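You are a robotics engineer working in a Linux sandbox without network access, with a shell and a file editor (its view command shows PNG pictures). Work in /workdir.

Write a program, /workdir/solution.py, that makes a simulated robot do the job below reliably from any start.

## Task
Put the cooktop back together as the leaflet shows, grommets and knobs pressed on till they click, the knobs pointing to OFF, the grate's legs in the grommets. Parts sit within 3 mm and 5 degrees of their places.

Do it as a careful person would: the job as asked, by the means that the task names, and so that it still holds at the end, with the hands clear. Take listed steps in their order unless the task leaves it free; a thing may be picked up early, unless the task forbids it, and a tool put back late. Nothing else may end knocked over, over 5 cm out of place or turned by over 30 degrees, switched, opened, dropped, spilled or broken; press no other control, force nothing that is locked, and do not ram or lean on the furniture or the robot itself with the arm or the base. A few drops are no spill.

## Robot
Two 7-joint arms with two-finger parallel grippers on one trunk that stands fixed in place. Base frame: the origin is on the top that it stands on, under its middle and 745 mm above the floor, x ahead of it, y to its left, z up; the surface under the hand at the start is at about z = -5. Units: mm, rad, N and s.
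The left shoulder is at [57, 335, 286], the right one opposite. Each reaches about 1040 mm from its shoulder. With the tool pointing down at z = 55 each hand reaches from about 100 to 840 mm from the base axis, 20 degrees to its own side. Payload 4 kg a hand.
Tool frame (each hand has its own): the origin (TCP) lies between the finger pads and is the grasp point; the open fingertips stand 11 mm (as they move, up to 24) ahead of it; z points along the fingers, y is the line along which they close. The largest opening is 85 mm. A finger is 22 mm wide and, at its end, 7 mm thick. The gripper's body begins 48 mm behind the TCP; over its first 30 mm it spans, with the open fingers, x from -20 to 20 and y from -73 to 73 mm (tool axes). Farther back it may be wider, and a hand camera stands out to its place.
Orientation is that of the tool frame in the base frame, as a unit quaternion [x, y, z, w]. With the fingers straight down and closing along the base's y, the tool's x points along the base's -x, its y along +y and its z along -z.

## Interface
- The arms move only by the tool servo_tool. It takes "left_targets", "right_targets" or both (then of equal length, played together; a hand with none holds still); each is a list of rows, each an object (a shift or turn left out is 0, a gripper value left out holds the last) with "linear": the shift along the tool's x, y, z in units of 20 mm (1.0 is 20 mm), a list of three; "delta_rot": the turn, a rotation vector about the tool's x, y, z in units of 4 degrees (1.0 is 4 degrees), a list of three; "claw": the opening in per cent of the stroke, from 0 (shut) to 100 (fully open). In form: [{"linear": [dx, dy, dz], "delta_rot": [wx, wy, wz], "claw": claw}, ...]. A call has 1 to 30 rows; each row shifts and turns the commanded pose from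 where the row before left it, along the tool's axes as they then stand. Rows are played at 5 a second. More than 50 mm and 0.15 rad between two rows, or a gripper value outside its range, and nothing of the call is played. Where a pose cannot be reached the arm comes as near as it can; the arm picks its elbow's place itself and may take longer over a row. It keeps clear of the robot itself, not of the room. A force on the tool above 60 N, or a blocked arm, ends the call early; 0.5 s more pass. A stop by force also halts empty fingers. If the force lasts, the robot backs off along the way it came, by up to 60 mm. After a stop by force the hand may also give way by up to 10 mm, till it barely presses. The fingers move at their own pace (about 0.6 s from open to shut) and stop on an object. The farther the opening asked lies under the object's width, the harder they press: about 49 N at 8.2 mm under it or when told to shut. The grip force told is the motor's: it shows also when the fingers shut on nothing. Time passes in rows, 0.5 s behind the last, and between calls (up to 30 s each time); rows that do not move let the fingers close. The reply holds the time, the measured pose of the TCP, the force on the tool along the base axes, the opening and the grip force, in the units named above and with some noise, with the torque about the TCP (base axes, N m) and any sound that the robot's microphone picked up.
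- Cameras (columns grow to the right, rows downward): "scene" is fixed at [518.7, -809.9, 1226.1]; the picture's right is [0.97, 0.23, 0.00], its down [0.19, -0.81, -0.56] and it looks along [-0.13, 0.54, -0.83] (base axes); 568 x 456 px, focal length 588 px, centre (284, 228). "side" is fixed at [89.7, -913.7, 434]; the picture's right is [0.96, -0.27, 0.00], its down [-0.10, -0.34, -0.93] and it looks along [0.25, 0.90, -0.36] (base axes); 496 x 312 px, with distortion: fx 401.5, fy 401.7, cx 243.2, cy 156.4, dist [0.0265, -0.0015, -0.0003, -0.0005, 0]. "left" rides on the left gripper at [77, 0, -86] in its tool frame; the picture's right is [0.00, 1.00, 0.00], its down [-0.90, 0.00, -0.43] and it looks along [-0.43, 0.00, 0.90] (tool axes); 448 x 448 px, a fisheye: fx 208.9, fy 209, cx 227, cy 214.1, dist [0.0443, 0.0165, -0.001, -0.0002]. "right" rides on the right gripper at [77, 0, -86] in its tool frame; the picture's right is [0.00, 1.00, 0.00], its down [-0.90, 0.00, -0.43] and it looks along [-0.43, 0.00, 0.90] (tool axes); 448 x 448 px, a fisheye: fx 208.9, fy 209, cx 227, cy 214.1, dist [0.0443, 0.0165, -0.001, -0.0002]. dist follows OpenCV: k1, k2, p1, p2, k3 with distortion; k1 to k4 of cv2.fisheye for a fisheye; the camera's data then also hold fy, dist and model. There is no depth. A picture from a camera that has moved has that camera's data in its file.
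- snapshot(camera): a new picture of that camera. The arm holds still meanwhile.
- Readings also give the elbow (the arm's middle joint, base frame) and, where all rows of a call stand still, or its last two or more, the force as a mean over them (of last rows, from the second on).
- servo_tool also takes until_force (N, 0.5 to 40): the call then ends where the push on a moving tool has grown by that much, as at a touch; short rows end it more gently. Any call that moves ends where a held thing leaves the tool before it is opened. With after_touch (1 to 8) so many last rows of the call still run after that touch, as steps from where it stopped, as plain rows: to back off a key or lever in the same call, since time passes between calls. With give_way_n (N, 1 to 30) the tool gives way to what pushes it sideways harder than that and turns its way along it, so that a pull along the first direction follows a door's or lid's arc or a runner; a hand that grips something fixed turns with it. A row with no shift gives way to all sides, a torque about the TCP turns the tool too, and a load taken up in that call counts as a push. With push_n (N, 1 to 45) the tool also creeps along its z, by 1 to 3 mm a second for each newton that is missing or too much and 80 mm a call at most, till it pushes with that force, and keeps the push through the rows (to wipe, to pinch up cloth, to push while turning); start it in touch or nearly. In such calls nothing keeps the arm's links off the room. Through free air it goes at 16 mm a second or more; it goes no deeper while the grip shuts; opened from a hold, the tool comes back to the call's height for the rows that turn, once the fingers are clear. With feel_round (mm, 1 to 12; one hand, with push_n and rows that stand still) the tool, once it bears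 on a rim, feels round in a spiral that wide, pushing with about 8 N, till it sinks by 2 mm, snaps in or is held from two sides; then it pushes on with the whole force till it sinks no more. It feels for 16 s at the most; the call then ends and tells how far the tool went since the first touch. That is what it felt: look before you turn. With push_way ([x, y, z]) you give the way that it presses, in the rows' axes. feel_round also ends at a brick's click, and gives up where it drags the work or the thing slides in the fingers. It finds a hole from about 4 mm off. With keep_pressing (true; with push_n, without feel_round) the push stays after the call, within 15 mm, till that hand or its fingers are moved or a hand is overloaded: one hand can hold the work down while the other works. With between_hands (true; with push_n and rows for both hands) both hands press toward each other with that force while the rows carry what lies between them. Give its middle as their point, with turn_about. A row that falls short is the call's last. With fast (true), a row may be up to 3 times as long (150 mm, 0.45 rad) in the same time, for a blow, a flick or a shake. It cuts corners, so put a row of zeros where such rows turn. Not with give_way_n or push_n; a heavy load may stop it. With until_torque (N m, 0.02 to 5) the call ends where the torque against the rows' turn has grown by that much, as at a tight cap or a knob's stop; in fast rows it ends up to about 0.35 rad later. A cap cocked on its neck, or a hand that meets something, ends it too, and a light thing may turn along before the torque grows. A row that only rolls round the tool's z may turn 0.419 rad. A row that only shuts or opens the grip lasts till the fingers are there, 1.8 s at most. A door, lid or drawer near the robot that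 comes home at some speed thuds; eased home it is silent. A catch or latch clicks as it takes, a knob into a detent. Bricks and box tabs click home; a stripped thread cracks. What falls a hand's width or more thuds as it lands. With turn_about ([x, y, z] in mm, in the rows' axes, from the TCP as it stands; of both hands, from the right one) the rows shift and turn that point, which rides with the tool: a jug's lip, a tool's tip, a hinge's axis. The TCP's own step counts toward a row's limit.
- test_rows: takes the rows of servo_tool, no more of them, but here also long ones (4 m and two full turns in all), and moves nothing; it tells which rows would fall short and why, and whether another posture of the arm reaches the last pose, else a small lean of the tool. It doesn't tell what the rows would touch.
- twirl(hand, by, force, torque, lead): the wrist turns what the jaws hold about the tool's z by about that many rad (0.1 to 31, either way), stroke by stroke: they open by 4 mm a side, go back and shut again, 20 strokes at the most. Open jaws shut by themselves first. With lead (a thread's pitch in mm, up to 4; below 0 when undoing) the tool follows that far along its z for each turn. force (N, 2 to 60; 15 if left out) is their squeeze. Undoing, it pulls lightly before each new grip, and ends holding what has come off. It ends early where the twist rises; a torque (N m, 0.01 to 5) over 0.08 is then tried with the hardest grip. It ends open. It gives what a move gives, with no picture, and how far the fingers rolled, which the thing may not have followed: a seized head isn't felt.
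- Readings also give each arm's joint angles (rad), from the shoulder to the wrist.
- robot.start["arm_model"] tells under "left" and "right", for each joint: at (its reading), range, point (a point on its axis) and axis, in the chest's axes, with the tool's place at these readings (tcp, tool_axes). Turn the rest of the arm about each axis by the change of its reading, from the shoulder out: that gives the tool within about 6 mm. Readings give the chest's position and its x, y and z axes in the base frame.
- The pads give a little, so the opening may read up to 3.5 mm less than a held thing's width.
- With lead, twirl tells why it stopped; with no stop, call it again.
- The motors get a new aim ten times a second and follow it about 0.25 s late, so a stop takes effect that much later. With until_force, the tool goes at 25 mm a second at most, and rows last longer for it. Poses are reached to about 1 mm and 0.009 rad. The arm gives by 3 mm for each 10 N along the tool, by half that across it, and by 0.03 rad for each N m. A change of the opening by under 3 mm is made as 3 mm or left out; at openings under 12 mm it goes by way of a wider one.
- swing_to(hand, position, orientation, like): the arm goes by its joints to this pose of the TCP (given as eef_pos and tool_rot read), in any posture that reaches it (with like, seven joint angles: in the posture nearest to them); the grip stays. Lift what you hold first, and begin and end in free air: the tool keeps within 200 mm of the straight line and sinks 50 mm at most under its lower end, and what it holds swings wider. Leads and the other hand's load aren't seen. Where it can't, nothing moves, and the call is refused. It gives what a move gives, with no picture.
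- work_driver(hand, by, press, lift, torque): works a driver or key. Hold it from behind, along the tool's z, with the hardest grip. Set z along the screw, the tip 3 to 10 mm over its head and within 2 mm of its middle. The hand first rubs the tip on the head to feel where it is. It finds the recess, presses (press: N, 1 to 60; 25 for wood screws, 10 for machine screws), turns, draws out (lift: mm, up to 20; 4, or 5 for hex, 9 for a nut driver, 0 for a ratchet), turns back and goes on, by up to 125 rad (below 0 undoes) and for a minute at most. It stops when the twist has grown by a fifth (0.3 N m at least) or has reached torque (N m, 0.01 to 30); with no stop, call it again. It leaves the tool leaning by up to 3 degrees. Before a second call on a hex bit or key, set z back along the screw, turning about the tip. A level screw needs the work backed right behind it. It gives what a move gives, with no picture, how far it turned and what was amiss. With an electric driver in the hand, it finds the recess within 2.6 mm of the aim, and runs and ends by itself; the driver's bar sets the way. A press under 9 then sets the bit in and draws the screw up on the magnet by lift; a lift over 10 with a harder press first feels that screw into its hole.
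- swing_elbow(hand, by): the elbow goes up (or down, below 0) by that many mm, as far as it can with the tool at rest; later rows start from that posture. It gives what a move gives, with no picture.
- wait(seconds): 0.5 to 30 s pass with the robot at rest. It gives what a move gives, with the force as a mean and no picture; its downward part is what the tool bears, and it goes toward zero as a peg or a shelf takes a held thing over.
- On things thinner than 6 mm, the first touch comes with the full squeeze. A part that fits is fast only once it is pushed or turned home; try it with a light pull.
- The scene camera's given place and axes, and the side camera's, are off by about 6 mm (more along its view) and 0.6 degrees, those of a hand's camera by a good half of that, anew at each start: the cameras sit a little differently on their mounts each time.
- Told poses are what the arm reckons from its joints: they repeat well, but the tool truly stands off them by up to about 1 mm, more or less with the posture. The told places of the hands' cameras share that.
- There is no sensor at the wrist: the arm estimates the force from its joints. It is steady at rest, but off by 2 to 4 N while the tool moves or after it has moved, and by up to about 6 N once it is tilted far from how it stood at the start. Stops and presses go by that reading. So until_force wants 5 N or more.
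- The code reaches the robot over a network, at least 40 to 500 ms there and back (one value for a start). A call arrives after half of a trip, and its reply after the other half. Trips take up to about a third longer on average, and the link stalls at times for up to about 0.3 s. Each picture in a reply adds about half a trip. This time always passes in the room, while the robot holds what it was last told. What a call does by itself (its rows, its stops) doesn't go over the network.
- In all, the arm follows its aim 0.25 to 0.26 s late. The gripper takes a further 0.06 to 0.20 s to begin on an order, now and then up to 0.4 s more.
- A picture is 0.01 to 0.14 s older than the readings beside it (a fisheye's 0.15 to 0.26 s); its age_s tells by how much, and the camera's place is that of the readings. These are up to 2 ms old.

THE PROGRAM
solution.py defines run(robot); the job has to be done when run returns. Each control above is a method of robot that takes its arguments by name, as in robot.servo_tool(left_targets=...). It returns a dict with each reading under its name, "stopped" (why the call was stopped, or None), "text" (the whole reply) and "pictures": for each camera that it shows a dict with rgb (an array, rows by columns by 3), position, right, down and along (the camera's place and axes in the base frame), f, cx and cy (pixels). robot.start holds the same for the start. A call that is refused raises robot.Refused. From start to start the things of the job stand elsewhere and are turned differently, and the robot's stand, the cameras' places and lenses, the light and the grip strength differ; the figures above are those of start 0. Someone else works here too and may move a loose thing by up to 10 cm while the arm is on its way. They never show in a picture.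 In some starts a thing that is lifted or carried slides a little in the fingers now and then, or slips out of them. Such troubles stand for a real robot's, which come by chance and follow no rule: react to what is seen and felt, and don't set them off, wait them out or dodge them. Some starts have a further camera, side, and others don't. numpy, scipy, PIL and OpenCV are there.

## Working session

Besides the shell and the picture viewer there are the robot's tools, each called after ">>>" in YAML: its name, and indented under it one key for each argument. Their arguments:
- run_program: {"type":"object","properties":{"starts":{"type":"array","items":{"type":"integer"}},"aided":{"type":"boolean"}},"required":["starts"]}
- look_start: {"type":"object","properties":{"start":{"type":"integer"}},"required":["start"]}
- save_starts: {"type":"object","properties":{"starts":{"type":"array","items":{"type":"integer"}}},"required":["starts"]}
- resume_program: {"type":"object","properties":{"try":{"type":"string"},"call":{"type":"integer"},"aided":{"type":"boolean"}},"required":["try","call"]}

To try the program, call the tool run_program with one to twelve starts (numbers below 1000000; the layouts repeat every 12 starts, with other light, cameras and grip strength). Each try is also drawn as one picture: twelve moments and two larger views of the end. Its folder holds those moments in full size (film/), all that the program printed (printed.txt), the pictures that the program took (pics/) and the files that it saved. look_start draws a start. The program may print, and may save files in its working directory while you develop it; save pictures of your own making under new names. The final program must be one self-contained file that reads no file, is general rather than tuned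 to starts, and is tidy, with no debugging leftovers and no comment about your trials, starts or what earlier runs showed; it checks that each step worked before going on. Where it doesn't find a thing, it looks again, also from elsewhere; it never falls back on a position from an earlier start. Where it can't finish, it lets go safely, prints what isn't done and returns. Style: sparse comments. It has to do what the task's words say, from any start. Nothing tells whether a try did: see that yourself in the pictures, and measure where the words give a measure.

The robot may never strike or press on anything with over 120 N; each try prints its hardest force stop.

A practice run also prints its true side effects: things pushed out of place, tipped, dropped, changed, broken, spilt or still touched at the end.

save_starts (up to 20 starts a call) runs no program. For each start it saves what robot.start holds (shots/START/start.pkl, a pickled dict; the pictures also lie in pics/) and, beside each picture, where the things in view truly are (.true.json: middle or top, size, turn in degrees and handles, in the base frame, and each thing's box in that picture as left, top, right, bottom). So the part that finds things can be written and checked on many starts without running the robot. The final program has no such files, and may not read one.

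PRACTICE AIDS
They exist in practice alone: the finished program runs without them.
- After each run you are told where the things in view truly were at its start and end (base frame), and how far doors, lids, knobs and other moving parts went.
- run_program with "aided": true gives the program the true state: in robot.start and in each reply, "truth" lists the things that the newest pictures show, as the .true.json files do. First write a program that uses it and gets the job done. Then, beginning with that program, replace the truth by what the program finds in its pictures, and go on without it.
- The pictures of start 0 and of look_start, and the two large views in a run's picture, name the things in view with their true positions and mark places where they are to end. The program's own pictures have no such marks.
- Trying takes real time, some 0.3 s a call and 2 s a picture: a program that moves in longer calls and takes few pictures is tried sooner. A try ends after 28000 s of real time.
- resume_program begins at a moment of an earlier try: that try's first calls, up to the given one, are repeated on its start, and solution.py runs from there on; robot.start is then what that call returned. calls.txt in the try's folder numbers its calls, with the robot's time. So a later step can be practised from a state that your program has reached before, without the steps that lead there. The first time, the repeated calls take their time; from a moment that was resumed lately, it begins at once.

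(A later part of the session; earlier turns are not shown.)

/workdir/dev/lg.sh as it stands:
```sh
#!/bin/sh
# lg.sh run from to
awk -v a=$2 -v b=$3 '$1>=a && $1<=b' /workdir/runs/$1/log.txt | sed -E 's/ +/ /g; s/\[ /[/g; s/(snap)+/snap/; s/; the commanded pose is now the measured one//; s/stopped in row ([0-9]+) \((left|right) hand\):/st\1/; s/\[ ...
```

>>> run_program:
  starts: [24,25,26,27,28,29,30,31,32,33,34,47]
  aided: true

```text
start 24: the program ran to its end; ended at 972 s after 536 calls; force stops 0; side effects: none; picture: runs/019_start24/film.png
truly, at the start (base frame, mm): cooktop middle [307.0, 27.0, 26.0], turned -86.0 degrees; drip ring middle [237.0, -352.0, 7.0], turned 156.0 degrees; large burner crown middle [67.0, -76.0, 10.0], turned -172.0 degrees; large burner cap middle [381.0, -230.0, 4.0], turned -146.0 degrees; drip ring middle [406.0, -376.0, 7.0], turned -52.0 degrees; small burner crown middle [122.0, -221.0, 10.0], turned -73.0 degrees; small burner cap middle [624.0, -294.0, 4.0], turned 116.0 degrees; pan grate middle [379.0, 490.0, 20.0], turned -78.0 degrees; gas knob middle [223.0, 297.0, 11.0], turned 19.0 degrees; gas knob middle [133.0, 247.0, 11.0], turned 17.0 degrees; grate grommet middle [139.0, 135.0, 6.0], turned 159.0 degrees; grate grommet middle [136.0, 347.0, 6.0], turned 87.0 degrees; grate grommet middle [443.0, 232.0, 6.0], turned -64.0 degrees; grate grommet middle [541.0, 250.0, 6.0], turned 63.0 degrees; leaflet middle [609.0, -22.0, 130.0], turned -87.0 degrees; grommet block middle [397.0, 272.0, 4.0], turned -86.0 degrees
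truly, at the end (base frame, mm): cooktop middle [307.0, 27.0, 26.0], turned -86.0 degrees; drip ring middle [327.0, 113.0, 43.0], turned -138.0 degrees; large burner crown middle [327.0, 114.0, 54.0], turned -64.0 degrees; large burner cap middle [327.0, 114.0, 68.0], turned -127.0 degrees; drip ring middle [337.0, -57.0, 43.0], turned -4.0 degrees; small burner crown middle [337.0, -56.0, 54.0], turned -69.0 degrees; small burner cap middle [338.0, -55.0, 68.0], turned 179.0 degrees; pan grate middle [333.0, 29.0, 67.0], turned -86.0 degrees; gas knob middle [214.0, 107.0, 57.0], turned -86.0 degrees; gas knob middle [225.0, -63.0, 57.0], turned -87.0 degrees; grate grommet middle [250.0, 179.0, 45.0], turned -166.0 degrees; grate grommet middle [269.0, -130.0, 45.0], turned -90.0 degrees; grate grommet middle [414.0, -121.0, 45.0], turned -94.0 degrees; grate grommet middle [395.0, 188.0, 45.0], turned 52.0 degrees
[('grommet', [269.0, -130.0, 45.0], 0)]
4 setbacks; The cooktop is assembled. cpu 69 real 1134

start 25: the program ran to its end; ended at 867 s after 528 calls; force stops 0; side effects: none; picture: runs/019_start25/film.png
truly, at the start (base frame, mm): cooktop middle [344.0, 13.0, 22.0], turned -86.0 degrees; drip ring middle [260.0, -372.0, 3.0], turned 165.0 degrees; large burner crown middle [170.0, -81.0, 6.0], turned -66.0 degrees; large burner cap middle [302.0, -224.0, 0.0], turned 3.0 degrees; drip ring middle [429.0, -269.0, 3.0], turned -113.0 degrees; small burner crown middle [528.0, -451.0, 6.0], turned -167.0 degrees; small burner cap middle [575.0, -300.0, 0.0], turned -123.0 degrees; pan grate middle [391.0, 499.0, 16.0], turned -89.0 degrees; gas knob middle [133.0, 83.0, 7.0], turned 151.0 degrees; gas knob middle [486.0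, 124.0, 7.0], turned 93.0 degrees; grate grommet middle [153.0, 321.0, 2.0], turned 6.0 degrees; grate grommet middle [190.0, 98.0, 2.0], turned -41.0 degrees; grate grommet middle [457.0, 228.0, 2.0], turned 25.0 degrees; grate grommet middle [553.0, 331.0, 2.0], turned 113.0 degrees; leaflet middle [622.0, 31.0, 126.0], turned -86.0 degrees; grommet block middle [434.0, 257.0, 0.0], turned -86.0 degrees
truly, at the end (base frame, mm): cooktop middle [344.0, 13.0, 22.0], turned -86.0 degrees; drip ring middle [374.0, -69.0, 39.0], turned 170.0 degrees; large burner crown middle [363.0, 100.0, 50.0], turned -18.0 degrees; large burner cap middle [364.0, 100.0, 64.0], turned -8.0 degrees; drip ring middle [364.0, 99.0, 39.0], turned -125.0 degrees; small burner crown middle [375.0, -70.0, 50.0], turned -118.0 degrees; small burner cap middle [375.0, -70.0, 64.0], turned -90.0 degrees; pan grate middle [369.0, 15.0, 63.0], turned -86.0 degrees; gas knob middle [261.0, -77.0, 53.0], turned -86.0 degrees; gas knob middle [251.0, 93.0, 53.0], turned -87.0 degrees; grate grommet middle [287.0, 165.0, 41.0], turned 89.0 degrees; grate grommet middle [432.0, 174.0, 41.0], turned 2.0 degrees; grate grommet middle [451.0, -135.0, 41.0], turned -65.0 degrees; grate grommet middle [306.0, -144.0, 41.0], turned 4.0 degrees
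ALL SEATED
1 setbacks; The cooktop is assembled. cpu 57 real 1043

start 26: the program ran to its end; ended at 928 s after 500 calls; force stops 1, the hardest at 60 N; side effects: none; picture: runs/019_start26/film.png
truly, at the start (base frame, mm): cooktop middle [284.0, 86.0, 24.0], turned -178.0 degrees; drip ring middle [300.0, -299.0, 5.0], turned 106.0 degrees; large burner crown middle [136.0, -162.0, 8.0], turned -76.0 degrees; large burner cap middle [221.0, -117.0, 2.0], turned -101.0 degrees; drip ring middle [472.0, -330.0, 5.0], turned 143.0 degrees; small burner crown middle [455.0, -102.0, 8.0], turned -113.0 degrees; small burner cap middle [496.0, -186.0, 2.0], turned -44.0 degrees; pan grate middle [245.0, 528.0, 17.0], turned -17.0 degrees; gas knob middle [214.0, 339.0, 8.0], turned 106.0 degrees; gas knob middle [264.0, 250.0, 8.0], turned -14.0 degrees; grate grommet middle [141.0, 249.0, 4.0], turned -81.0 degrees; grate grommet middle [389.0, 295.0, 4.0], turned 8.0 degrees; grate grommet middle [505.0, 456.0, 4.0], turned 88.0 degrees; grate grommet middle [507.0, 411.0, 4.0], turned 69.0 degrees; leaflet middle [610.0, 117.0, 128.0], turned -89.0 degrees; grommet block middle [420.0, 355.0, 1.0], turned -89.0 degrees
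truly, at the end (base frame, mm): cooktop middle [284.0, 86.0, 24.0], turned -179.0 degrees; drip ring middle [369.0, 63.0, 41.0], turned 137.0 degrees; large burner crown middle [369.0, 63.0, 52.0], turned -164.0 degrees; large burner cap middle [370.0, 64.0, 66.0], turned -99.0 degrees; drip ring middle [199.0, 59.0, 41.0], turned -155.0 degrees; small burner crown middle [199.0, 59.0, 52.0], turned -81.0 degrees; small burner cap middle [199.0, 59.0, 66.0], turned 3.0 degrees; pan grate middle [285.0, 61.0, 65.0], turned -178.0 degrees; gas knob middle [197.0, 172.0, 54.0], turned -178.0 degrees; gas knob middle [367.0, 176.0, 54.0], turned -178.0 degrees; grate grommet middle [438.0, 138.0, 42.0], turned -91.0 degrees; grate grommet middle [128.0, 130.0, 42.0], turned -21.0 degrees; grate grommet middle [131.0, -15.0, 42.0], turned -15.0 degrees; grate grommet middle [441.0, -7.0, 42.0], turned 8.0 degrees
ALL SEATED
1 setbacks; The cooktop is assembled. cpu 57 real 1127

start 27: the program ran to its end; ended at 732 s after 490 calls; force stops 0; side effects: none; picture: runs/019_start27/film.png
truly, at the start (base frame, mm): cooktop middle [346.0, 219.0, 27.0], turned -96.0 degrees; drip ring middle [163.0, -184.0, 8.0], turned 121.0 degrees; large burner crown middle [152.0, 76.0, 11.0], turned -16.0 degrees; large burner cap middle [456.0, -79.0, 5.0], turned -36.0 degrees; drip ring middle [501.0, -226.0, 8.0], turned 138.0 degrees; small burner crown middle [618.0, -38.0, 11.0], turned 31.0 degrees; small burner cap middle [354.0, -39.0, 5.0], turned -10.0 degrees; pan grate middle [253.0, 633.0, 21.0], turned 167.0 degrees; gas knob middle [172.0, 197.0, 12.0], turned -5.0 degrees; gas knob middle [486.0, 544.0, 12.0], turned -168.0 degrees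; grate grommet middle [163.0, 441.0, 7.0], turned 34.0 degrees; grate grommet middle [145.0, 398.0, 7.0], turned 24.0 degrees; grate grommet middle [603.0, 552.0, 7.0], turned 87.0 degrees; grate grommet middle [545.0, 533.0, 7.0], turned -175.0 degrees; grommet block middle [429.0, 465.0, 5.0], turned -89.0 degrees; leaflet middle [614.0, 223.0, 131.0], turned -91.0 degrees
truly, at the end (base frame, mm): cooktop middle [346.0, 219.0, 27.0], turned -96.0 degrees; drip ring middle [381.0, 300.0, 44.0], turned -156.0 degrees; large burner crown middle [380.0, 301.0, 55.0], turned 52.0 degrees; large burner cap middle [379.0, 301.0, 69.0], turned 6.0 degrees; drip ring middle [362.0, 131.0, 44.0], turned -150.0 degrees; small burner crown middle [362.0, 131.0, 55.0], turned 174.0 degrees; small burner cap middle [362.0, 132.0, 69.0], turned 14.0 degrees; pan grate middle [371.0, 215.0, 68.0], turned 84.0 degrees; gas knob middle [249.0, 144.0, 58.0], turned -96.0 degrees; gas knob middle [268.0, 313.0, 58.0], turned -96.0 degrees; grate grommet middle [316.0, 378.0, 45.0], turned -19.0 degrees; grate grommet middle [281.0, 70.0, 45.0], turned -84.0 degrees; grate grommet middle [426.0, 54.0, 45.0], turned 32.0 degrees; grate grommet middle [460.0, 362.0, 45.0], turned 161.0 degrees
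ALL SEATED
0 setbacks; The cooktop is assembled. cpu 55 real 904

start 28: the program ran to its end; ended at 961 s after 549 calls; force stops 0; side effects: none; picture: runs/019_start28/film.png
truly, at the start (base frame, mm): cooktop middle [344.0, 133.0, 25.0], turned -100.0 degrees; drip ring middle [137.0, -165.0, 6.0], turned -92.0 degrees; large burner crown middle [257.0, -231.0, 9.0], turned 122.0 degrees; large burner cap middle [114.0, 45.0, 3.0], turned 35.0 degrees; drip ring middle [477.0, -300.0, 6.0], turned 42.0 degrees; small burner crown middle [572.0, -161.0, 9.0], turned 165.0 degrees; small burner cap middle [280.0, -105.0, 3.0], turned 54.0 degrees; pan grate middle [537.0, 625.0, 19.0], turned -148.0 degrees; gas knob middle [134.0, 183.0, 10.0], turned -37.0 degrees; gas knob middle [266.0, 428.0, 10.0], turned 127.0 degrees; grate grommet middle [499.0, 355.0, 5.0], turned 58.0 degrees; grate grommet middle [312.0, 541.0, 5.0], turned -41.0 degrees; grate grommet middle [607.0, 417.0, 5.0], turned -142.0 degrees; grate grommet middle [395.0, 352.0, 5.0], turned 97.0 degrees; leaflet middle [640.0, 139.0, 129.0], turned -95.0 degrees; grommet block middle [470.0, 400.0, 3.0], turned -95.0 degrees
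truly, at the end (base frame, mm): cooktop middle [344.0, 133.0, 25.0], turned -100.0 degrees; drip ring middle [384.0, 212.0, 42.0], turned -13.0 degrees; large burner crown middle [384.0, 212.0, 53.0], turned -166.0 degrees; large burner cap middle [384.0, 212.0, 67.0], turned -35.0 degrees; drip ring middle [353.0, 45.0, 42.0], turned -1.0 degrees; small burner crown middle [353.0, 45.0, 53.0], turned -164.0 degrees; small burner cap middle [353.0, 44.0, 67.0], turned 74.0 degrees; pan grate middle [368.0, 129.0, 66.0], turned 80.0 degrees; gas knob middle [272.0, 233.0, 56.0], turned -100.0 degrees; gas knob middle [242.0, 65.0, 56.0], turned -100.0 degrees; grate grommet middle [269.0, -11.0, 43.0], turned -139.0 degrees; grate grommet middle [325.0, 294.0, 43.0], turned -168.0 degrees; grate grommet middle [468.0, 268.0, 43.0], turned 83.0 degrees
[('grommet', [269.0, -11.0, 43.0], 0)]
2 setbacks; The cooktop is assembled. cpu 84 real 1095

start 29: the program ran to its end; ended at 1733 s after 1021 calls; force stops 0; side effects: none; picture: runs/019_start29/film.png
truly, at the start (base frame, mm): cooktop middle [311.0, 10.0, 25.0], turned -94.0 degrees; drip ring middle [203.0, -406.0, 6.0], turned -105.0 degrees; large burner crown middle [106.0, -122.0, 9.0], turned 72.0 degrees; large burner cap middle [184.0, -280.0, 3.0], turned 114.0 degrees; drip ring middle [397.0, -292.0, 6.0], turned 95.0 degrees; small burner crown middle [390.0, -414.0, 9.0], turned 92.0 degrees; small burner cap middle [528.0, -304.0, 3.0], turned -1.0 degrees; pan grate middle [385.0, 476.0, 19.0], turned -35.0 degrees; gas knob middle [86.0, 25.0, 10.0], turned 35.0 degrees; gas knob middle [166.0, 210.0, 10.0], turned -95.0 degrees; grate grommet middle [474.0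, 226.0, 5.0], turned 180.0 degrees; grate grommet middle [99.0, 174.0, 5.0], turned 22.0 degrees; grate grommet middle [285.0, 281.0, 5.0], turned 21.0 degrees; grate grommet middle [470.0, 93.0, 5.0], turned -95.0 degrees; leaflet middle [598.0, -44.0, 129.0], turned -92.0 degrees; grommet block middle [335.0, 258.0, 3.0], turned -70.0 degrees
truly, at the end (base frame, mm): cooktop middle [310.0, 10.0, 25.0], turned -94.0 degrees; drip ring middle [330.0, -78.0, 42.0], turned -2.0 degrees; large burner crown middle [341.0, 93.0, 53.0], turned 113.0 degrees; large burner cap middle [341.0, 94.0, 67.0], turned 108.0 degrees; drip ring middle [342.0, 92.0, 42.0], turned 152.0 degrees; small burner crown middle [329.0, -76.0, 53.0], turned 145.0 degrees; small burner cap middle [330.0, -76.0, 67.0], turned -5.0 degrees; pan grate middle [373.0, 144.0, 41.0], turned -85.0 degrees; gas knob middle [86.0, 25.0, 10.0], turned 35.0 degrees; gas knob middle [166.0, 210.0, 10.0], turned -95.0 degrees; grate grommet middle [418.0, 158.0, 43.0], turned 168.0 degrees; grate grommet middle [273.0, 168.0, 43.0], turned 64.0 degrees; grate grommet middle [252.0, -141.0, 43.0], turned -160.0 degrees; grate grommet middle [397.0, -151.0, 43.0], turned -51.0 degrees
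[('grate', [373.0, 144.0, 41.0], 8), ('knob', [166.0, 210.0, 10.0], 0), ('knob', [86.0, 25.0, 10.0], 0)]
12 setbacks; Stopped: the grate could not be mounted. Not mounted: grate, knob, kno cpu 121 real 1659

start 30: the program ran to its end; ended at 490 s after 280 calls; force stops 0; side effects: none; picture: runs/019_start30/film.png
truly, at the start (base frame, mm): cooktop middle [250.0, 18.0, 25.0], turned -3.0 degrees; drip ring middle [300.0, -356.0, 6.0], turned -84.0 degrees; large burner crown middle [134.0, -210.0, 9.0], turned 76.0 degrees; large burner cap middle [297.0, -197.0, 3.0], turned -108.0 degrees; drip ring middle [458.0, -373.0, 6.0], turned 47.0 degrees; small burner crown middle [488.0, -185.0, 9.0], turned 42.0 degrees; small burner cap middle [607.0, -212.0, 3.0], turned -111.0 degrees; pan grate middle [446.0, 546.0, 19.0], turned -5.0 degrees; gas knob middle [213.0, 355.0, 10.0], turned 149.0 degrees; gas knob middle [290.0, 240.0, 10.0], turned -127.0 degrees; grate grommet middle [237.0, 217.0, 5.0], turned -35.0 degrees; grate grommet middle [445.0, 207.0, 5.0], turned -63.0 degrees; grate grommet middle [634.0, 370.0, 5.0], turned -105.0 degrees; grate grommet middle [376.0, 250.0, 5.0], turned -147.0 degrees; leaflet middle [621.0, 72.0, 129.0], turned -91.0 degrees; grommet block middle [453.0, 314.0, 3.0], turned -91.0 degrees
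truly, at the end (base frame, mm): cooktop middle [250.0, 16.0, 25.0], turned -4.0 degrees; drip ring middle [300.0, -356.0, 6.0], turned -84.0 degrees; large burner crown middle [134.0, -210.0, 9.0], turned 76.0 degrees; large burner cap middle [297.0, -197.0, 3.0], turned -108.0 degrees; drip ring middle [458.0, -373.0, 6.0], turned 47.0 degrees; small burner crown middle [488.0, -185.0, 9.0], turned 42.0 degrees; small burner cap middle [607.0, -212.0, 3.0], turned -111.0 degrees; pan grate middle [446.0, 546.0, 19.0], turned -5.0 degrees; gas knob middle [213.0, 355.0, 10.0], turned 149.0 degrees; gas knob middle [290.0, 240.0, 10.0], turned -127.0 degrees; grate grommet middle [302.0, 346.0, 5.0], turned 151.0 degrees; grate grommet middle [102.0, 124.0, 43.0], turned -101.0 degrees; grate grommet middle [634.0, 370.0, 5.0], turned -105.0 degrees; grate grommet middle [412.0, 102.0, 43.0], turned -169.0 degrees
[('grommet', [412.0, 102.0, 43.0], 0), ('grommet', [102.0, 124.0, 43.0], 0), ('grommet', [412.0, 102.0, 43.0], 0), ('drip ring', [300.0, -356.0, 6.0], 0), ('drip ring', [300.0, -356.0, 6.0], 0), ('large crown', [134.0, -210.0, 9.0], 0), ('small crown', [488.0, -185.0, 9.0], 0), ('large cap', [297.0, -197.0, 3.0], 0), ('small cap', None, None), ('grate', [446.0, 546.0, 19.0], 0), ('knob', [290.0, 240.0, 10.0], 0), ('knob', [290.0, 240.0, 10.0], 0)]
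9 setbacks; Stopped: the grommet could not be mounted. Not mounted: grommet, gromm cpu 55 real 671

start 31: the program ran to its end; ended at 844 s after 537 calls; force stops 0; side effects: none; picture: runs/019_start31/film.png
truly, at the start (base frame, mm): cooktop middle [343.0, 169.0, 27.0], turned -96.0 degrees; drip ring middle [207.0, -182.0, 8.0], turned 36.0 degrees; large burner crown middle [300.0, -64.0, 11.0], turned 92.0 degrees; large burner cap middle [39.0, 130.0, 5.0], turned -119.0 degrees; drip ring middle [364.0, -239.0, 8.0], turned -17.0 degrees; small burner crown middle [395.0, -80.0, 11.0], turned 149.0 degrees; small burner cap middle [514.0, -148.0, 5.0], turned 153.0 degrees; pan grate middle [575.0, 552.0, 21.0], turned 177.0 degrees; gas knob middle [163.0, 113.0, 12.0], turned 96.0 degrees; gas knob middle [194.0, 358.0, 12.0], turned 24.0 degrees; grate grommet middle [259.0, 521.0, 7.0], turned 17.0 degrees; grate grommet middle [251.0, 601.0, 7.0], turned -135.0 degrees; grate grommet middle [508.0, 433.0, 7.0], turned 83.0 degrees; grate grommet middle [494.0, 215.0, 7.0], turned 22.0 degrees; grommet block middle [473.0, 394.0, 5.0], turned -96.0 degrees; leaflet middle [625.0, 124.0, 131.0], turned -100.0 degrees
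truly, at the end (base frame, mm): cooktop middle [343.0, 168.0, 27.0], turned -96.0 degrees; drip ring middle [378.0, 249.0, 44.0], turned 85.0 degrees; large burner crown middle [378.0, 250.0, 55.0], turned 149.0 degrees; large burner cap middle [378.0, 250.0, 69.0], turned -81.0 degrees; drip ring middle [359.0, 80.0, 44.0], turned 36.0 degrees; small burner crown middle [358.0, 81.0, 55.0], turned 159.0 degrees; small burner cap middle [359.0, 80.0, 69.0], turned 177.0 degrees; pan grate middle [369.0, 165.0, 68.0], turned 84.0 degrees; gas knob middle [265.0, 262.0, 58.0], turned -97.0 degrees; gas knob middle [246.0, 93.0, 58.0], turned -97.0 degrees; grate grommet middle [423.0, 3.0, 45.0], turned -59.0 degrees; grate grommet middle [313.0, 327.0, 45.0], turned 166.0 degrees; grate grommet middle [458.0, 311.0, 45.0], turned 90.0 degrees; grate grommet middle [279.0, 19.0, 45.0], turned -45.0 degrees
ALL SEATED
2 setbacks; The cooktop is assembled. cpu 64 real 988

start 32: the program ran to its end; ended at 985 s after 531 calls; force stops 1, the hardest at 60 N; side effects: none; picture: runs/019_start32/film.png
truly, at the start (base frame, mm): cooktop middle [337.0, -38.0, 23.0], turned -79.0 degrees; drip ring middle [220.0, -395.0, 4.0], turned 28.0 degrees; large burner crown middle [358.0, -383.0, 7.0], turned 6.0 degrees; large burner cap middle [157.0, -158.0, 1.0], turned 133.0 degrees; drip ring middle [516.0, -442.0, 4.0], turned 10.0 degrees; small burner crown middle [422.0, -296.0, 7.0], turned 14.0 degrees; small burner cap middle [507.0, -278.0, 1.0], turned -36.0 degrees; pan grate middle [397.0, 437.0, 16.0], turned -174.0 degrees; gas knob middle [126.0, -66.0, 7.0], turned 170.0 degrees; gas knob middle [185.0, 206.0, 7.0], turned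 -116.0 degrees; grate grommet middle [262.0, 233.0, 3.0], turned -85.0 degrees; grate grommet middle [148.0, 289.0, 3.0], turned -97.0 degrees; grate grommet middle [457.0, 255.0, 9.0], turned -100.0 degrees; grate grommet middle [427.0, 194.0, 3.0], turned 96.0 degrees; grommet block middle [435.0, 259.0, 0.0], turned -100.0 degrees; leaflet middle [588.0, 7.0, 126.0], turned -84.0 degrees
truly, at the end (base frame, mm): cooktop middle [337.0, -38.0, 23.0], turned -79.0 degrees; drip ring middle [379.0, -117.0, 40.0], turned 143.0 degrees; large burner crown middle [345.0, 50.0, 51.0], turned 66.0 degrees; large burner cap middle [345.0, 51.0, 65.0], turned -171.0 degrees; drip ring middle [346.0, 50.0, 40.0], turned 81.0 degrees; small burner crown middle [378.0, -117.0, 51.0], turned 56.0 degrees; small burner cap middle [377.0, -117.0, 65.0], turned 37.0 degrees; pan grate middle [362.0, -33.0, 63.0], turned 101.0 degrees; gas knob middle [267.0, -138.0, 53.0], turned -79.0 degrees; gas knob middle [234.0, 28.0, 53.0], turned -79.0 degrees; grate grommet middle [463.0, -171.0, 41.0], turned 168.0 degrees; grate grommet middle [261.0, 105.0, 41.0], turned -28.0 degrees; grate grommet middle [320.0, -199.0, 41.0], turned -117.0 degrees; grate grommet middle [403.0, 133.0, 41.0], turned 77.0 degrees
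ALL SEATED
1 setbacks; The cooktop is assembled. cpu 61 real 1210

start 33: the program ran to its end; ended at 7 s after 6 calls; force stops 0; side effects: none; picture: runs/019_start33/film.png
truly, at the start (base frame, mm): cooktop middle [774.0, -311.0, -141.0], turned 91.0 degrees; drip ring middle [336.0, -279.0, -160.0], turned 69.0 degrees; large burner crown middle [475.0, -188.0, -157.0], turned -102.0 degrees; large burner cap middle [562.0, -448.0, -163.0], turned -52.0 degrees; drip ring middle [424.0, -565.0, -160.0], turned -130.0 degrees; small burner crown middle [570.0, -332.0, -157.0], turned 90.0 degrees; small burner cap middle [473.0, -386.0, -163.0], turned 158.0 degrees; pan grate middle [1209.0, -294.0, -148.0], turned 80.0 degrees; gas knob middle [931.0, -405.0, -157.0], turned 72.0 degrees; gas knob middle [943.0, -285.0, -157.0], turned -129.0 degrees; grate grommet middle [977.0, -494.0, -161.0], turned 81.0 degrees; grate grommet middle [860.0, -527.0, -161.0], turned 175.0 degrees; grate grommet middle [937.0, -542.0, -161.0], turned -176.0 degrees; grate grommet middle [939.0, -463.0, -161.0], turned -17.0 degrees
truly, at the end (base frame, mm): cooktop middle [774.0, -311.0, -141.0], turned 91.0 degrees; drip ring middle [336.0, -279.0, -160.0], turned 69.0 degrees; large burner crown middle [475.0, -188.0, -157.0], turned -102.0 degrees; large burner cap middle [562.0, -448.0, -163.0], turned -52.0 degrees; drip ring middle [424.0, -565.0, -160.0], turned -130.0 degrees; small burner crown middle [570.0, -332.0, -157.0], turned 90.0 degrees; small burner cap middle [473.0, -386.0, -163.0], turned 158.0 degrees; pan grate middle [1209.0, -294.0, -148.0], turned 80.0 degrees; gas knob middle [931.0, -405.0, -157.0], turned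 72.0 degrees; gas knob middle [943.0, -285.0, -157.0], turned -129.0 degrees; grate grommet middle [977.0, -494.0, -161.0], turned 81.0 degrees; grate grommet middle [860.0, -527.0, -161.0], turned 175.0 degrees; grate grommet middle [937.0, -542.0, -161.0], turned -176.0 degrees; grate grommet middle [939.0, -463.0, -161.0], turned -17.0 degrees
0 setbacks; Stopped: no cooktop stands within reach. Not mounted: grommet, grommet cpu 1 real 13

start 34: the program ran to its end; ended at 912 s after 581 calls; force stops 0; side effects: none; picture: runs/019_start34/film.png
truly, at the start (base frame, mm): cooktop middle [325.0, 117.0, 22.0], turned -87.0 degrees; drip ring middle [218.0, -311.0, 3.0], turned -140.0 degrees; large burner crown middle [110.0, -56.0, 6.0], turned 10.0 degrees; large burner cap middle [401.0, -105.0, 0.0], turned -85.0 degrees; drip ring middle [493.0, -331.0, 3.0], turned 53.0 degrees; small burner crown middle [562.0, -152.0, 6.0], turned 52.0 degrees; small burner cap middle [367.0, -224.0, 0.0], turned -152.0 degrees; pan grate middle [317.0, 591.0, 15.0], turned 82.0 degrees; gas knob middle [602.0, 394.0, 6.0], turned -58.0 degrees; gas knob middle [144.0, 115.0, 6.0], turned 18.0 degrees; grate grommet middle [269.0, 386.0, 2.0], turned 53.0 degrees; grate grommet middle [476.0, 199.0, 2.0], turned 143.0 degrees; grate grommet middle [274.0, 335.0, 2.0], turned -68.0 degrees; grate grommet middle [527.0, 418.0, 2.0], turned 142.0 degrees; leaflet middle [610.0, 123.0, 126.0], turned -86.0 degrees; grommet block middle [420.0, 360.0, -1.0], turned -87.0 degrees
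truly, at the end (base frame, mm): cooktop middle [325.0, 117.0, 22.0], turned -88.0 degrees; drip ring middle [354.0, 33.0, 39.0], turned -94.0 degrees; large burner crown middle [347.0, 204.0, 50.0], turned 12.0 degrees; large burner cap middle [347.0, 203.0, 64.0], turned -23.0 degrees; drip ring middle [346.0, 203.0, 39.0], turned 116.0 degrees; small burner crown middle [354.0, 33.0, 50.0], turned 133.0 degrees; small burner cap middle [354.0, 34.0, 64.0], turned -116.0 degrees; pan grate middle [351.0, 119.0, 63.0], turned 93.0 degrees; gas knob middle [241.0, 29.0, 52.0], turned -87.0 degrees; gas knob middle [234.0, 198.0, 52.0], turned -88.0 degrees; grate grommet middle [271.0, 270.0, 40.0], turned 26.0 degrees; grate grommet middle [429.0, -33.0, 40.0], turned 147.0 degrees; grate grommet middle [285.0, -40.0, 40.0], turned -140.0 degrees; grate grommet middle [416.0, 276.0, 40.0], turned 116.0 degrees
ALL SEATED
2 setbacks; The cooktop is assembled. cpu 56 real 1091

start 47: the program ran to its end; ended at 8 s after 6 calls; force stops 0; side effects: none; picture: runs/019_start47/film.png
truly, at the start (base frame, mm): cooktop middle [872.0, -295.0, -142.0], turned -177.0 degrees; drip ring middle [457.0, -168.0, -161.0], turned -178.0 degrees; large burner crown middle [589.0, -56.0, -158.0], turned -82.0 degrees; large burner cap middle [724.0, -119.0, -164.0], turned 110.0 degrees; drip ring middle [530.0, -336.0, -161.0], turned 140.0 degrees; small burner crown middle [585.0, -479.0, -158.0], turned 99.0 degrees; small burner cap middle [558.0, -543.0, -164.0], turned -1.0 degrees; pan grate middle [1322.0, -388.0, -148.0], turned -160.0 degrees; gas knob middle [899.0, -68.0, -157.0], turned -100.0 degrees; gas knob middle [838.0, -73.0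, -157.0], turned -141.0 degrees; grate grommet middle [998.0, -3.0, -162.0], turned 152.0 degrees; grate grommet middle [1088.0, -184.0, -162.0], turned 90.0 degrees; grate grommet middle [1161.0, -165.0, -162.0], turned -112.0 degrees; grate grommet middle [1149.0, -557.0, -162.0], turned 29.0 degrees; leaflet middle [857.0, -540.0, -38.0], turned -176.0 degrees
truly, at the end (base frame, mm): cooktop middle [872.0, -295.0, -142.0], turned -177.0 degrees; drip ring middle [457.0, -168.0, -161.0], turned -178.0 degrees; large burner crown middle [589.0, -56.0, -158.0], turned -82.0 degrees; large burner cap middle [724.0, -119.0, -164.0], turned 110.0 degrees; drip ring middle [530.0, -336.0, -161.0], turned 140.0 degrees; small burner crown middle [585.0, -479.0, -158.0], turned 99.0 degrees; small burner cap middle [558.0, -543.0, -164.0], turned -1.0 degrees; pan grate middle [1322.0, -388.0, -148.0], turned -160.0 degrees; gas knob middle [899.0, -68.0, -157.0], turned -100.0 degrees; gas knob middle [838.0, -73.0, -157.0], turned -141.0 degrees; grate grommet middle [998.0, -3.0, -162.0], turned 152.0 degrees; grate grommet middle [1088.0, -184.0, -162.0], turned 90.0 degrees; grate grommet middle [1161.0, -165.0, -162.0], turned -112.0 degrees; grate grommet middle [1149.0, -557.0, -162.0], turned 29.0 degrees
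0 setbacks; Stopped: no cooktop stands within reach. Not mounted: grommet, grommet cpu 1 real 11
```

```bash
cd /workdir && dev/lg.sh 019_start30 60 280 200 | grep -v candidate | cut -c1-210; ls shots | tr '\n' ' '
```

```text
 68 118 furniture [740. -545.] (array([525.6, 72.3]), '0.54') (array([453.1, 313.6]), '0.84')
 68 118 explored [1.7 2.7 -1.2 -0.5 0.6 -0.4 -1.1 -0.4] [2.6 3.6 -5.3 -1.1 0.5 -1.9 -0.8 -0.1] [250.5 18. -4.3] []
 68 118 ===== grommet [444.8 207. 4.7] left yaw -90 lean 15 -> yaw -123 lean 15 open 34 cost 0.9
 72 153 confirm fit 0.96/1.00 [0.1 0.4 0. ]  true[0.2 -0.4 0.3] tilt 0/0
 75 157 confirm fit 0.96/1.00 [-0. -0.4 0. ]  true[0.2 -0. 0.3] tilt 0/0
 78 162 gripped w 11.8 g 16.1 F[1.1 -1. 0.3] true[2. 0.2 0.5] tilt 1/0
 82 166 held w 11.8 g 15.5 F[1.1 -0.5 -2.5] true[1.6 -0.6 0.3] tilt 1/0
 86 172 held w 11.8 g 15.9 F[0.3 -1.3 -0.2] true[1.5 -0.1 0.3] tilt 1/0
 86 172 hob 0.97/0.43 [0.06, -0.14, 0.04] 0.00
 88 177 touch w 16.3 g 27.0 F[1.2 -0.6 1.5] st8 h 7.0 true[1.7 -0.4 0.1] tilt 1/0
 89 181 >> servo_tool None st6 it sank and bears again, or is held from two sides
 89 181 felt w 16.3 g 27.3 F[0.1 -0.4 2.1] st6 h 1.7 true[2.2 0.5 -0.1] tilt 1/0
 100 207 pressed w 0.0 g 32.6 F[-1.6 -8.5 25.6] h 1.5 true[-0.1 0.2 1.3] tilt 0/0
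 101 210 >> servo_tool snap None
 101 210 pressed w 0.0 g 33.0 F[-0.9 -14.4 44.3] snap h 0.5 true[-0.1 0.2 0.3] tilt 0/0
 105 214 mounted fit 0.96/1.00 [0.2 -0.2 -0. ] [-0. -0. 0.9] true[-0.1 0.2 0.3] tilt 0/0
 105 214 ===== grommet [236.9 217.1 4.7] right yaw -105 lean 0 -> yaw -123 lean 0 open 34 cost 0.4
 109 219 confirm fit 0.95/1.00 [-0.1 0. 0. ]  true[0.2 -0.1 0.3] tilt 0/0
 112 224 confirm fit 0.94/1.00 [0.1 -0.1 0. ]  true[0.2 -0. 0.3] tilt 0/0
 115 229 gripped w 13.3 g 8.7 F[-1.9 0.9 1.3] snap true[0.8 -1.2 0.5] tilt 1/0
 119 234 held w 12.9 g 11.0 F[-1.1 -0.3 -2. ] snap true[1.1 -1.3 0.5] tilt 1/0
 122 237 held w 12.9 g 10.0 F[-0.5 0.7 -1.4] true[0.8 -1.4 0.4] tilt 1/0
 122 237 hob 0.97/0.07 [0.02, 0.03, 0.0] -0.03
 124 241 touch w 16.3 g 27.5 F[-1.6 -0.5 -1.2] stopped in row 10 (right hand) h 6.3 true[0.6 0.6 -0. ] tilt 1/0
 125 258 felt w 16.6 g 29.0 F[-2.3 -0.3 9.3] h 1.9 true[0.9 0.5 0.6] tilt 1/0
 131 270 >> servo_tool snap None
 131 270 pressed w 0.0 g 32.7 F[-7.8 -7.6 25. ] snap h 0.5 true[0.4 -3.8 0.3] tilt 0/0
 135 274 mounted fit 0.95/1.00 [0.7 -4. -0. ] [-0. 0. 0.7] true[0.4 -3.8 0.3] tilt 0/0
 147 288 mounted fit 0.93/4.00 [0.8 -3.9 -0. ] [0. 0. 2.6] true[0.4 -3.8 0.3] tilt 0/0
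 160 304 !! Setback with the grommet: it did not stay in its seat.
 160 304 ===== grommet [411.6 103. 49.7] right yaw -45 lean -30 -> yaw -119 lean 58 open 34 cost 2.3
 164 318 confirm fit 0.93/1.00 [0.1 -0.1 0. ]  true[-0.7 0.1 -6.7] tilt 0/180
 167 323 confirm fit 0.74/1.00 [0. 0.1 0. ]  true[-0.8 0. -6.7] tilt 0/180
 170 329 gripped w 17.8 g 29.8 F[-2.1 1.2 -0.3] snap true[3.7 -0.2 5.5] tilt 0/180
 171 330 >> servo_tool pop None
 174 333 held w 17.8 g 29.5 F[-1.7 -0.7 0.3] snappop true[3.9 0.4 4.9] tilt 1/180
 178 346 down w 17.8 g 29.9 F[-2.7 -3.9 3.7] snappop true[3.5 -0.5 5.4] tilt 89/91
 196 375 ===== grommet [375.9 249.5 4.7] left yaw -45 lean -0 -> yaw -63 lean -0 open 34 cost 0.4
 200 382 confirm fit 0.94/1.00 [0.3 0.1 0. ]  true[-0.2 0.4 0.3] tilt 0/0
 203 386 confirm fit 0.97/1.00 [0.1 -0. 0. ]  true[-0.3 0.5 0.3] tilt 0/0
 206 392 gripped w 13.3 g 10.6 F[0.8 -0.8 -0.4] true[0.6 0.2 -0. ] tilt 0/0
 210 396 held w 13.3 g 10.4 F[-0.1 -1.2 -2.8] true[0.7 -0.1 0.2] tilt 0/0
 213 399 held w 13.3 g 10.6 F[-0.5 0.2 -2.5] true[0.4 -0.2 -0. ] tilt 0/0
 213 399 hob 0.97/0.39 [1.29, -5.21, -0.02] -0.88
 215 404 touch w 17.0 g 30.3 F[-0.3 -0.4 -0.2] st12 h 1.8 true[0.3 -0. -0.5] tilt 0/0
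 221 415 >> servo_tool snap None
 221 415 pressed w 0.0 g 32.7 F[-5.7 3.8 25.3] snap h 0.6 true[1.4 -4.8 0.3] tilt 0/0
 225 420 mounted fit 0.82/1.00 [1.1 -4.2 -0. ] [-0. -0. 0.5] true[1.4 -4.8 0.3] tilt 0/0
 237 433 mounted fit 0.91/4.00 [1.6 -4.6 -0. ] [0. -0. 2.4] true[1.4 -4.8 0.3] tilt 0/0
 249 446 !! Setback with the grommet: it did not stay in its seat.
 249 446 ===== grommet [111.2 120.7 52.1] right yaw 160 lean 66 -> yaw 117 lean -45 open 34 cost 5.7
 256 462 recover w 34.4 g 0.1 F[-0.1 1.4 0.5] snappop place=[282.3 4.5 246.3]
 257 464 !! Setback with the grommet: the right arm refused a swing: it found no way there; nothing moved.
 257 464 ===== grommet [111.2 120.7 52.1] right yaw -20 lean -51 -> yaw 162 lean 60 open 34 cost 5.8
 260 469 recover w 34.4 g 0.1 F[-2. 0.3 0.3] snappop place=[201.5 78.4 149.7]
 261 470 !! Setback with the grommet: the right arm refused a swing: it found no way there; nothing moved.
 261 470 ===== grommet [111.2 120.7 52.1] right yaw -19 lean -45 -> yaw -91 lean 66 open 34 cost 4.8
 263 472 recover w 34.4 g 0.0 F[-2. 0.4 0.4] snappop place=[201.5 78.4 149.9]
 264 473 !! Setback with the grommet: the right arm refused a swing: it found no way there; nothing moved.
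 264 473 ===== grommet [111.2 120.7 52.1] right yaw 160 lean 66 -> yaw 132 lean -45 open 34 cost 6.4
 266 474 recover w 34.4 g 0.0 F[-2. 0.3 0.4] snappop place=[201.5 78.4 149.9]
 267 475 !! Setback with the grommet: the right arm refused a swing: it found no way there; nothing moved.
 267 475 ===== grommet [111.2 120.7 52.1] right yaw 160 lean 66 -> yaw 132 lean -45 open 34 cost 7.9
 269 476 recover w 34.4 g 0.1 F[-2. 0.4 0.4] snappop place=[201.5 78.4 149.9]
 270 478 !! Setback with the grommet: the right arm refused a swing: it found no way there; nothing moved.
 270 478 ===== grommet [111.2 120.7 52.1] right yaw -20 lean -51 -> yaw 177 lean 60 open 34 cost 8.6
 272 478 recover w 34.4 g 0.0 F[-2. 0.4 0.4] snappop place=[201.5 78.4 149.9]
 273 480 !! Setback with the grommet: the right arm refused a swing: it found no way there; nothing moved.
 273 480 ===== grommet [111.2 120.7 52.1] right yaw 160 lean 51 -> yaw 117 lean -60 open 34 cost 9.1
 275 481 recover w 34.4 g 0.0 F[-2. 0.4 0.4] snappop place=[201.5 78.4 149.9]
 276 482 !! Setback with the grommet: the right arm refused a swing: it found no way there; nothing moved.
 276 482 !! Stopped: the grommet could not be mounted. Not mounted: grommet, grommet, grommet, drip ring, drip ring, large crown, small crown, large cap, small cap, grate, knob, knob.
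0 1 10 107 11 12 1211 13 17 2 20 23 29 3 35 4 47 5 500001 500002 500003 500004 500005 500006 500007 500008 500009 500010 500011 500012 59 6 7 71 8 83 9 95 999995 999999 
```

```bash
cd /workdir && n=$(grep -m1 "===== grate" runs/019_start29/log.txt | awk '{print $1}'); dev/lg.sh 019_start29 $n $((n+190)) 190; grep -h '!!\|>> .*None' runs/019_start{24,25,26,28,31,32,34}/log.txt | cut -c1-150
```

```text
 508 918 mounted fit 0.40/4.00 [0.1 0.8 0. ] [-0. 0. 2.3] true[0.6 0.9 1.3] tilt 0/0
 508 918 ===== grate [384.3 475.9 17.2] left yaw -125 lean -0 -> yaw 176 lean -0 open 22 cost 1.3
 515 931 confirm fit 0.90/0.89 [0.8 0.6 -0. ] [0. -0. 0.1] true[-0.1 -0.5 1.8] tilt 0/0 yaw -0.3
 518 936 confirm fit 0.90/0.71 [0.2 -0.3 -0. ]  true[-0.3 -0.2 1.8] tilt 0/0 yaw -0.4
 521 942 gripped w 5.7 g 41.9 F[-0.7 -0.9 -0.1] true[-0.9 -0.8 -1.8] tilt 0/0 yaw -0.5
 525 947 held w 6.1 g 41.9 F[0.4 -1. -4.3] true[-0.8 -1. 9.5] tilt 0/0 yaw -0.5
 525 947 sag w 6.1 g 41.9 F[0.4 -1. -4.3] fit 0.37/0.54 [0. 0.1 2.8] [0.5 -2.6 -0.1] true[-0.8 -1. 9.5] tilt 0/0 yaw -0.5
 527 958 >> swing_to None stopped (left hand): the held thing left the tool
 527 958 recover w 0.0 g 34.4 F[0.1 -1.4 -0.7] stopped (left hand): the held place=[350.4 127. 151.7]
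 554 998 candidate grate [284.9 220.7 38.9] tilt 8 0.52 
 601 1072 !! Setback with the grate: the left arm stopped on its way: stopped (left hand): the held thing left the tool.
 647 1144 !! Setback with the grate: none was found.
 693 1215 !! Setback with the grate: none was found.
  93   201   >> servo_tool None stopped in row 6 (left hand): it sank and bears again, or is held from two sides; the commanded pose is now the measur
  99   213   >> servo_tool snap None
 135   270   >> servo_tool snap None
 171   326   >> servo_tool snap None
 181   344 !! Setback with the grommet: the right arm refused a swing: it found no way there; nothing moved.
 184   347 !! Setback with the grommet: the right arm refused a swing: it found no way there; nothing moved.
 188   353 !! Setback with the grommet: the right arm refused a swing: it found no way there; nothing moved.
 225   420   >> servo_tool snap None
 423   761   >> servo_tool None stopped in row 5 (left hand): the held thing left the tool; the commanded pose is now the measured one
 440   782 !! Setback with the grate: it slipped out of the fingers.
 497   897   >> servo_tool snap None
 528   958   >> servo_tool snap None
 533   964 !! The cooktop is assembled.
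  90   175 !! Setback with the grommet: a grommet was no longer in its place.
 116   214   >> servo_tool None stopped in row 6 (left hand): it sank and bears again, or is held from two sides; the commanded pose is now the measur
 123   228   >> servo_tool snap None
 153   274   >> servo_tool snap None
 186   346   >> servo_tool snap None
 257   461   >> servo_tool snap None
 493   805   >> servo_tool snap None
 520   856   >> servo_tool snap None
 525   861 !! The cooktop is assembled.
 101   214 !! Setback with the grommet: it did not lie as expected.
 128   262   >> servo_tool snap None
 164   335   >> servo_tool snap None
 195   395   >> servo_tool None stopped in row 6 (right hand): it sank and bears again, or is held from two sides; the commanded pose is now the measu
 202   409   >> servo_tool snap None
 230   464   >> servo_tool None stopped in row 6 (left hand): the force on the tool passed its limit at 60 N (the readings are from after the stop); t
 240   487   >> servo_tool snap None
 467   870   >> servo_tool snap None
 492   915   >> servo_tool snap None
 497   921 !! The cooktop is assembled.
  98   219   >> servo_tool snap None
 127   263   >> servo_tool snap None
 155   309   >> servo_tool None stopped in row 6 (left hand): it sank and bears again, or is held from two sides; the commanded pose is now the measur
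 161   320   >> servo_tool snap None
 190   366   >> servo_tool None stopped in row 6 (left hand): it sank and bears again, or is held from two sides; the commanded pose is now the measur
 196   378   >> servo_tool snap None
 264   483   >> servo_tool None stopped in row 6 (left hand): the held thing left the tool; the commanded pose is now the measured one
 285   517 !! Setback with the large crown: it slipped out of the fingers.
 450   786 !! Setback with the grate: a grate was no longer in its place.
 505   882   >> servo_tool snap None
 540   946   >> servo_tool None stopped in row 6 (left hand): it sank and bears again, or is held from two sides; the commanded pose is now the measur
 541   948   >> servo_tool snap None
 546   954 !! The cooktop is assembled.
  94   195   >> servo_tool snap None
 131   246   >> servo_tool snap None
 151   274   >> swing_to None stopped (left hand): the held thing left the tool; the commanded pose is now the measured one
 166   292 !! Setback with the grommet: the left arm stopped on its way: stopped (left hand): the held thing left the tool; the commanded pose is now 
 194   333   >> servo_tool snap None
 231   382   >> servo_tool snap None
 448   695 !! Setback with the grate: the left arm stopped on its way: None.
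 498   784   >> servo_tool snap None
 501   788   >> servo_tool None stopped in row 3 (right hand): the held thing left the tool; the commanded pose is now the measured one
 528   831   >> servo_tool snap None
 533   836 !! The cooktop is assembled.
  98   213   >> servo_tool snap None
 128   267   >> servo_tool None stopped in row 6 (left hand): the force on the tool passed its limit at 60 N (the readings are from after the stop); t
 135   281   >> servo_tool snap None
 175   354   >> servo_tool snap None
 201   404   >> servo_tool None stopped in row 6 (right hand): it sank and bears again, or is held from two sides; the commanded pose is now the measu
 207   416   >> servo_tool snap None
 412   775 !! Setback with the small cap: it did not go into its seat.
 492   918   >> servo_tool snap None
 523   971   >> servo_tool snap None
 528   978 !! The cooktop is assembled.
  93   174   >> servo_tool snap None
 122   215   >> servo_tool snap None
 155   267   >> servo_tool snap None
 184   306   >> servo_tool None stopped in row 6 (right hand): it sank and bears again, or is held from two sides; the commanded pose is now the measu
 192   320   >> servo_tool snap None
 242   390   >> swing_to None stopped (left hand): the held thing left the tool; the commanded pose is now the measured one
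 257   408 !! Setback with the drip ring: the left arm stopped on its way: stopped (left hand): the held thing left the tool; the commanded pose is no
 424   659 !! Setback with the small cap: it did not go into its seat.
 507   799   >> servo_tool snap None
 572   899   >> servo_tool None stopped in row 6 (left hand): it sank and bears again, or is held from two sides; the commanded pose is now the measur
 573   901   >> servo_tool snap None
 578   907 !! The cooktop is assembled.
```

```bash
cd /workdir && dev/lg.sh 019_start24 175 200 150; echo; dev/lg.sh 019_start31 428 452 150; echo;  dev/lg.sh 019_start26 215 232 150; echo; dev/lg.sh 019_start32 112 129 150; echo; dev/lg.sh 019_start32 375 412 150; dev/lg.sh 019_start34 388 424 150; sed -n '178,190p' runs/019_start24/calls.txt | cut -c1-330
```

```text
 175 331 mounted fit 0.95/1.00 [0. 0.5 -0. ] [-0. -0. 1.] true[1. -0. -0.9] tilt 0/0
 175 331 ===== grommet [135.4 347.6 7.9] right yaw 165 lean -15 -> yaw -146 lean -15 open 34 cost 3.0
 180 343 recover w 33.6 g 0.1 F[-2.6 0.3 0. ] place=[522.9 -73. 393.1]
 181 344 !! Setback with the grommet: the right arm refused a swing: it found no way there; nothing moved.
 181 344 ===== grommet [135.4 347.6 7.9] right yaw 150 lean -30 -> yaw -161 lean -30 open 34 cost 3.1
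 183 346 recover w 33.6 g 0.0 F[-2.7 0.3 0.2] place=[522.9 -73.4 393.6]
 184 347 !! Setback with the grommet: the right arm refused a swing: it found no way there; nothing moved.
 184 347 ===== grommet [135.4 347.6 7.9] right yaw 180 lean -15 -> yaw -161 lean -15 open 34 cost 3.5
 187 351 recover w 33.6 g 0.0 F[-1.1 1.2 0.4] place=[409.1 189.2 271. ]
 188 353 !! Setback with the grommet: the right arm refused a swing: it found no way there; nothing moved.
 188 353 ===== grommet [135.4 347.6 7.9] left yaw -0 lean 45 -> yaw -176 lean 45 open 34 cost 4.0
 195 366 confirm fit 0.85/1.00 [1.8 -0.9 0. ]  true[-1.2 0.4 -1.9] tilt 0/0
 198 371 confirm fit 0.67/1.00 [-0.1 -0.3 0. ]  true[-1.1 0.7 -1.9] tilt 0/0

 436 680 candidate grate [564. 552.4 20.8] tilt 0 0.91 TAKEN
 448 695 hob 0.95/1.49 [0.34, -0.8, 0.11] -0.03
 448 695 !! Setback with the grate: the left arm stopped on its way: None.
 448 695 ===== grate [564. 552.4 20.8] left yaw -93 lean 0 -> yaw 174 lean 0 open 22 cost 0.6

 216 434 confirm fit 0.92/1.00 [0. 0.2 -0. ] [0. -0. 0.1] true[-1.1 -0.2 -0.9] tilt 94/95
 219 440 gripped w 12.5 g 14.2 F[-3. -5.9 1. ] snap true[0.1 0.9 2.1] tilt 94/95
 223 445 held w 12.5 g 14.2 F[-1. -2.9 -1.1] snap true[0.1 -0.1 2. ] tilt 94/95
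 227 456 held w 12.5 g 14.5 F[0. -3.4 -1.3] true[0.1 0.1 2.3] tilt 2/0
 227 456 hob 0.89/0.39 [-0.86, -0.39, 0.05] -0.24
 229 461 touch w 16.8 g 28.5 F[-1.1 -2. -1. ] st7 h 8.2 true[0.5 0.5 2.2] tilt 1/0
 230 464 >> servo_tool None st6 the force on the tool passed its limit at 60 N (the readings are from after the stop)
 230 464 felt w 16.5 g 28.6 F[0.6 -2.3 1.9] st6 h 3.4 true[0.5 -0.5 2.3] tilt 1/1

 112 236 gripped w 13.7 g 13.3 F[0.3 -0.9 -0.2] snap true[0.1 -0.4 0. ] tilt 0/0
 116 241 held w 13.7 g 13.3 F[-0.4 0.5 -0.2] snap true[0.7 0. 0. ] tilt 0/0
 120 248 held w 13.7 g 13.5 F[-0.8 -1.8 0. ] true[0.3 -0.2 0.2] tilt 1/0
 120 248 hob 0.99/0.23 [-0.6, -0.48, -0.01] 0.01
 127 259 touch w 17.6 g 30.3 F[-1.9 -1.3 -0.2] st11 h 6.1 true[0.5 0.6 -0.4] tilt 1/0
 128 267 >> servo_tool None st6 the force on the tool passed its limit at 60 N (the readings are from after the stop)
 128 267 felt w 16.8 g 28.6 F[-0.6 -1.5 3.1] st6 h 3.3 true[1.2 -0.4 -0.1] tilt 2/3

 375 700 held w 43.1 g 44.7 F[2.2 -0.1 -0.9] true[0. -0.4 5.5] tilt 1/1
 375 700 hob 0.84/0.13 [0.31, -0.19, 0.03] -0.03
 379 707 touch w 43.1 g 44.5 F[1.1 -0.8 4.2] st8 h 6.1 true[0.5 0.2 5.4] tilt 0/0
 380 724 felt w 43.1 g 44.8 F[4. 4.4 10.1] h 6.2 true[0.1 -0.7 5.5] tilt 2/1
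 381 726 recover w 43.1 g 44.3 F[1.3 0.1 -1.8] place=[375.5 -120.4 106.8]
 385 736 down w 43.1 g 44.7 F[0.8 0.4 3.9] stopped in row 18 (right hand) true[1.3 -1.1 5.6] tilt 2/0
 399 755 candidate small cap [507.5 -277.3 0.3] tilt 0 0.94 TAKEN
 412 775 hob 0.95/1.52 [-0.09, 0.05, 0.11] -0.08
 412 775 !! Setback with the small cap: it did not go into its seat.
 412 775 ===== small cap [507.5 -277.3 0.3] right yaw -75 lean -0 -> yaw -4 lean -0 open 60 cost 0.7
 389 594 held w 43.5 g 38.1 F[-0.7 -0.2 -1.4] true[0.1 -0.5 5.8] tilt 0/0
 389 594 hob 0.71/0.22 [-0.14, 0.05, 0.07] -0.01
 391 597 touch w 43.5 g 38.6 F[-0.8 0. 2.5] st7 h 6.4 true[0.7 -0.1 5.9] tilt 0/0
 392 614 felt w 43.5 g 37.9 F[9.7 0.2 7.5] h 6.7 true[0.6 -0.6 6.3] tilt 3/1
 393 616 recover w 43.5 g 38.0 F[-2.5 2.1 -2.4] place=[345.9 31.6 105.2]
 397 624 down w 43.5 g 38.0 F[-1.4 1.1 -0.8] stopped in row 16 (right hand) true[0.9 -0.3 6.4] tilt 7/0
 411 642 candidate small cap [368.4 -224.2 -0.5] tilt 0 0.96 TAKEN
 424 659 hob 0.94/1.30 [-0.13, 0.18, 0.13] 0.01
 424 659 !! Setback with the small cap: it did not go into its seat.
 424 659 ===== small cap [368.4 -224.2 -0.5] right yaw -150 lean 0 -> yaw -118 lean 0 open 60 cost 0.5
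178 339.1 s swing_to
179 342.7 s swing_to
180 344.3 s wait
181 345.6 s servo_tool
182 347.3 s wait
183 348.6 s servo_tool
184 350.9 s swing_to
185 352.6 s wait
186 354.4 s servo_tool
187 357.1 s swing_to
188 359.9 s swing_to
189 362.3 s swing_to
190 364.7 s swing_to
```

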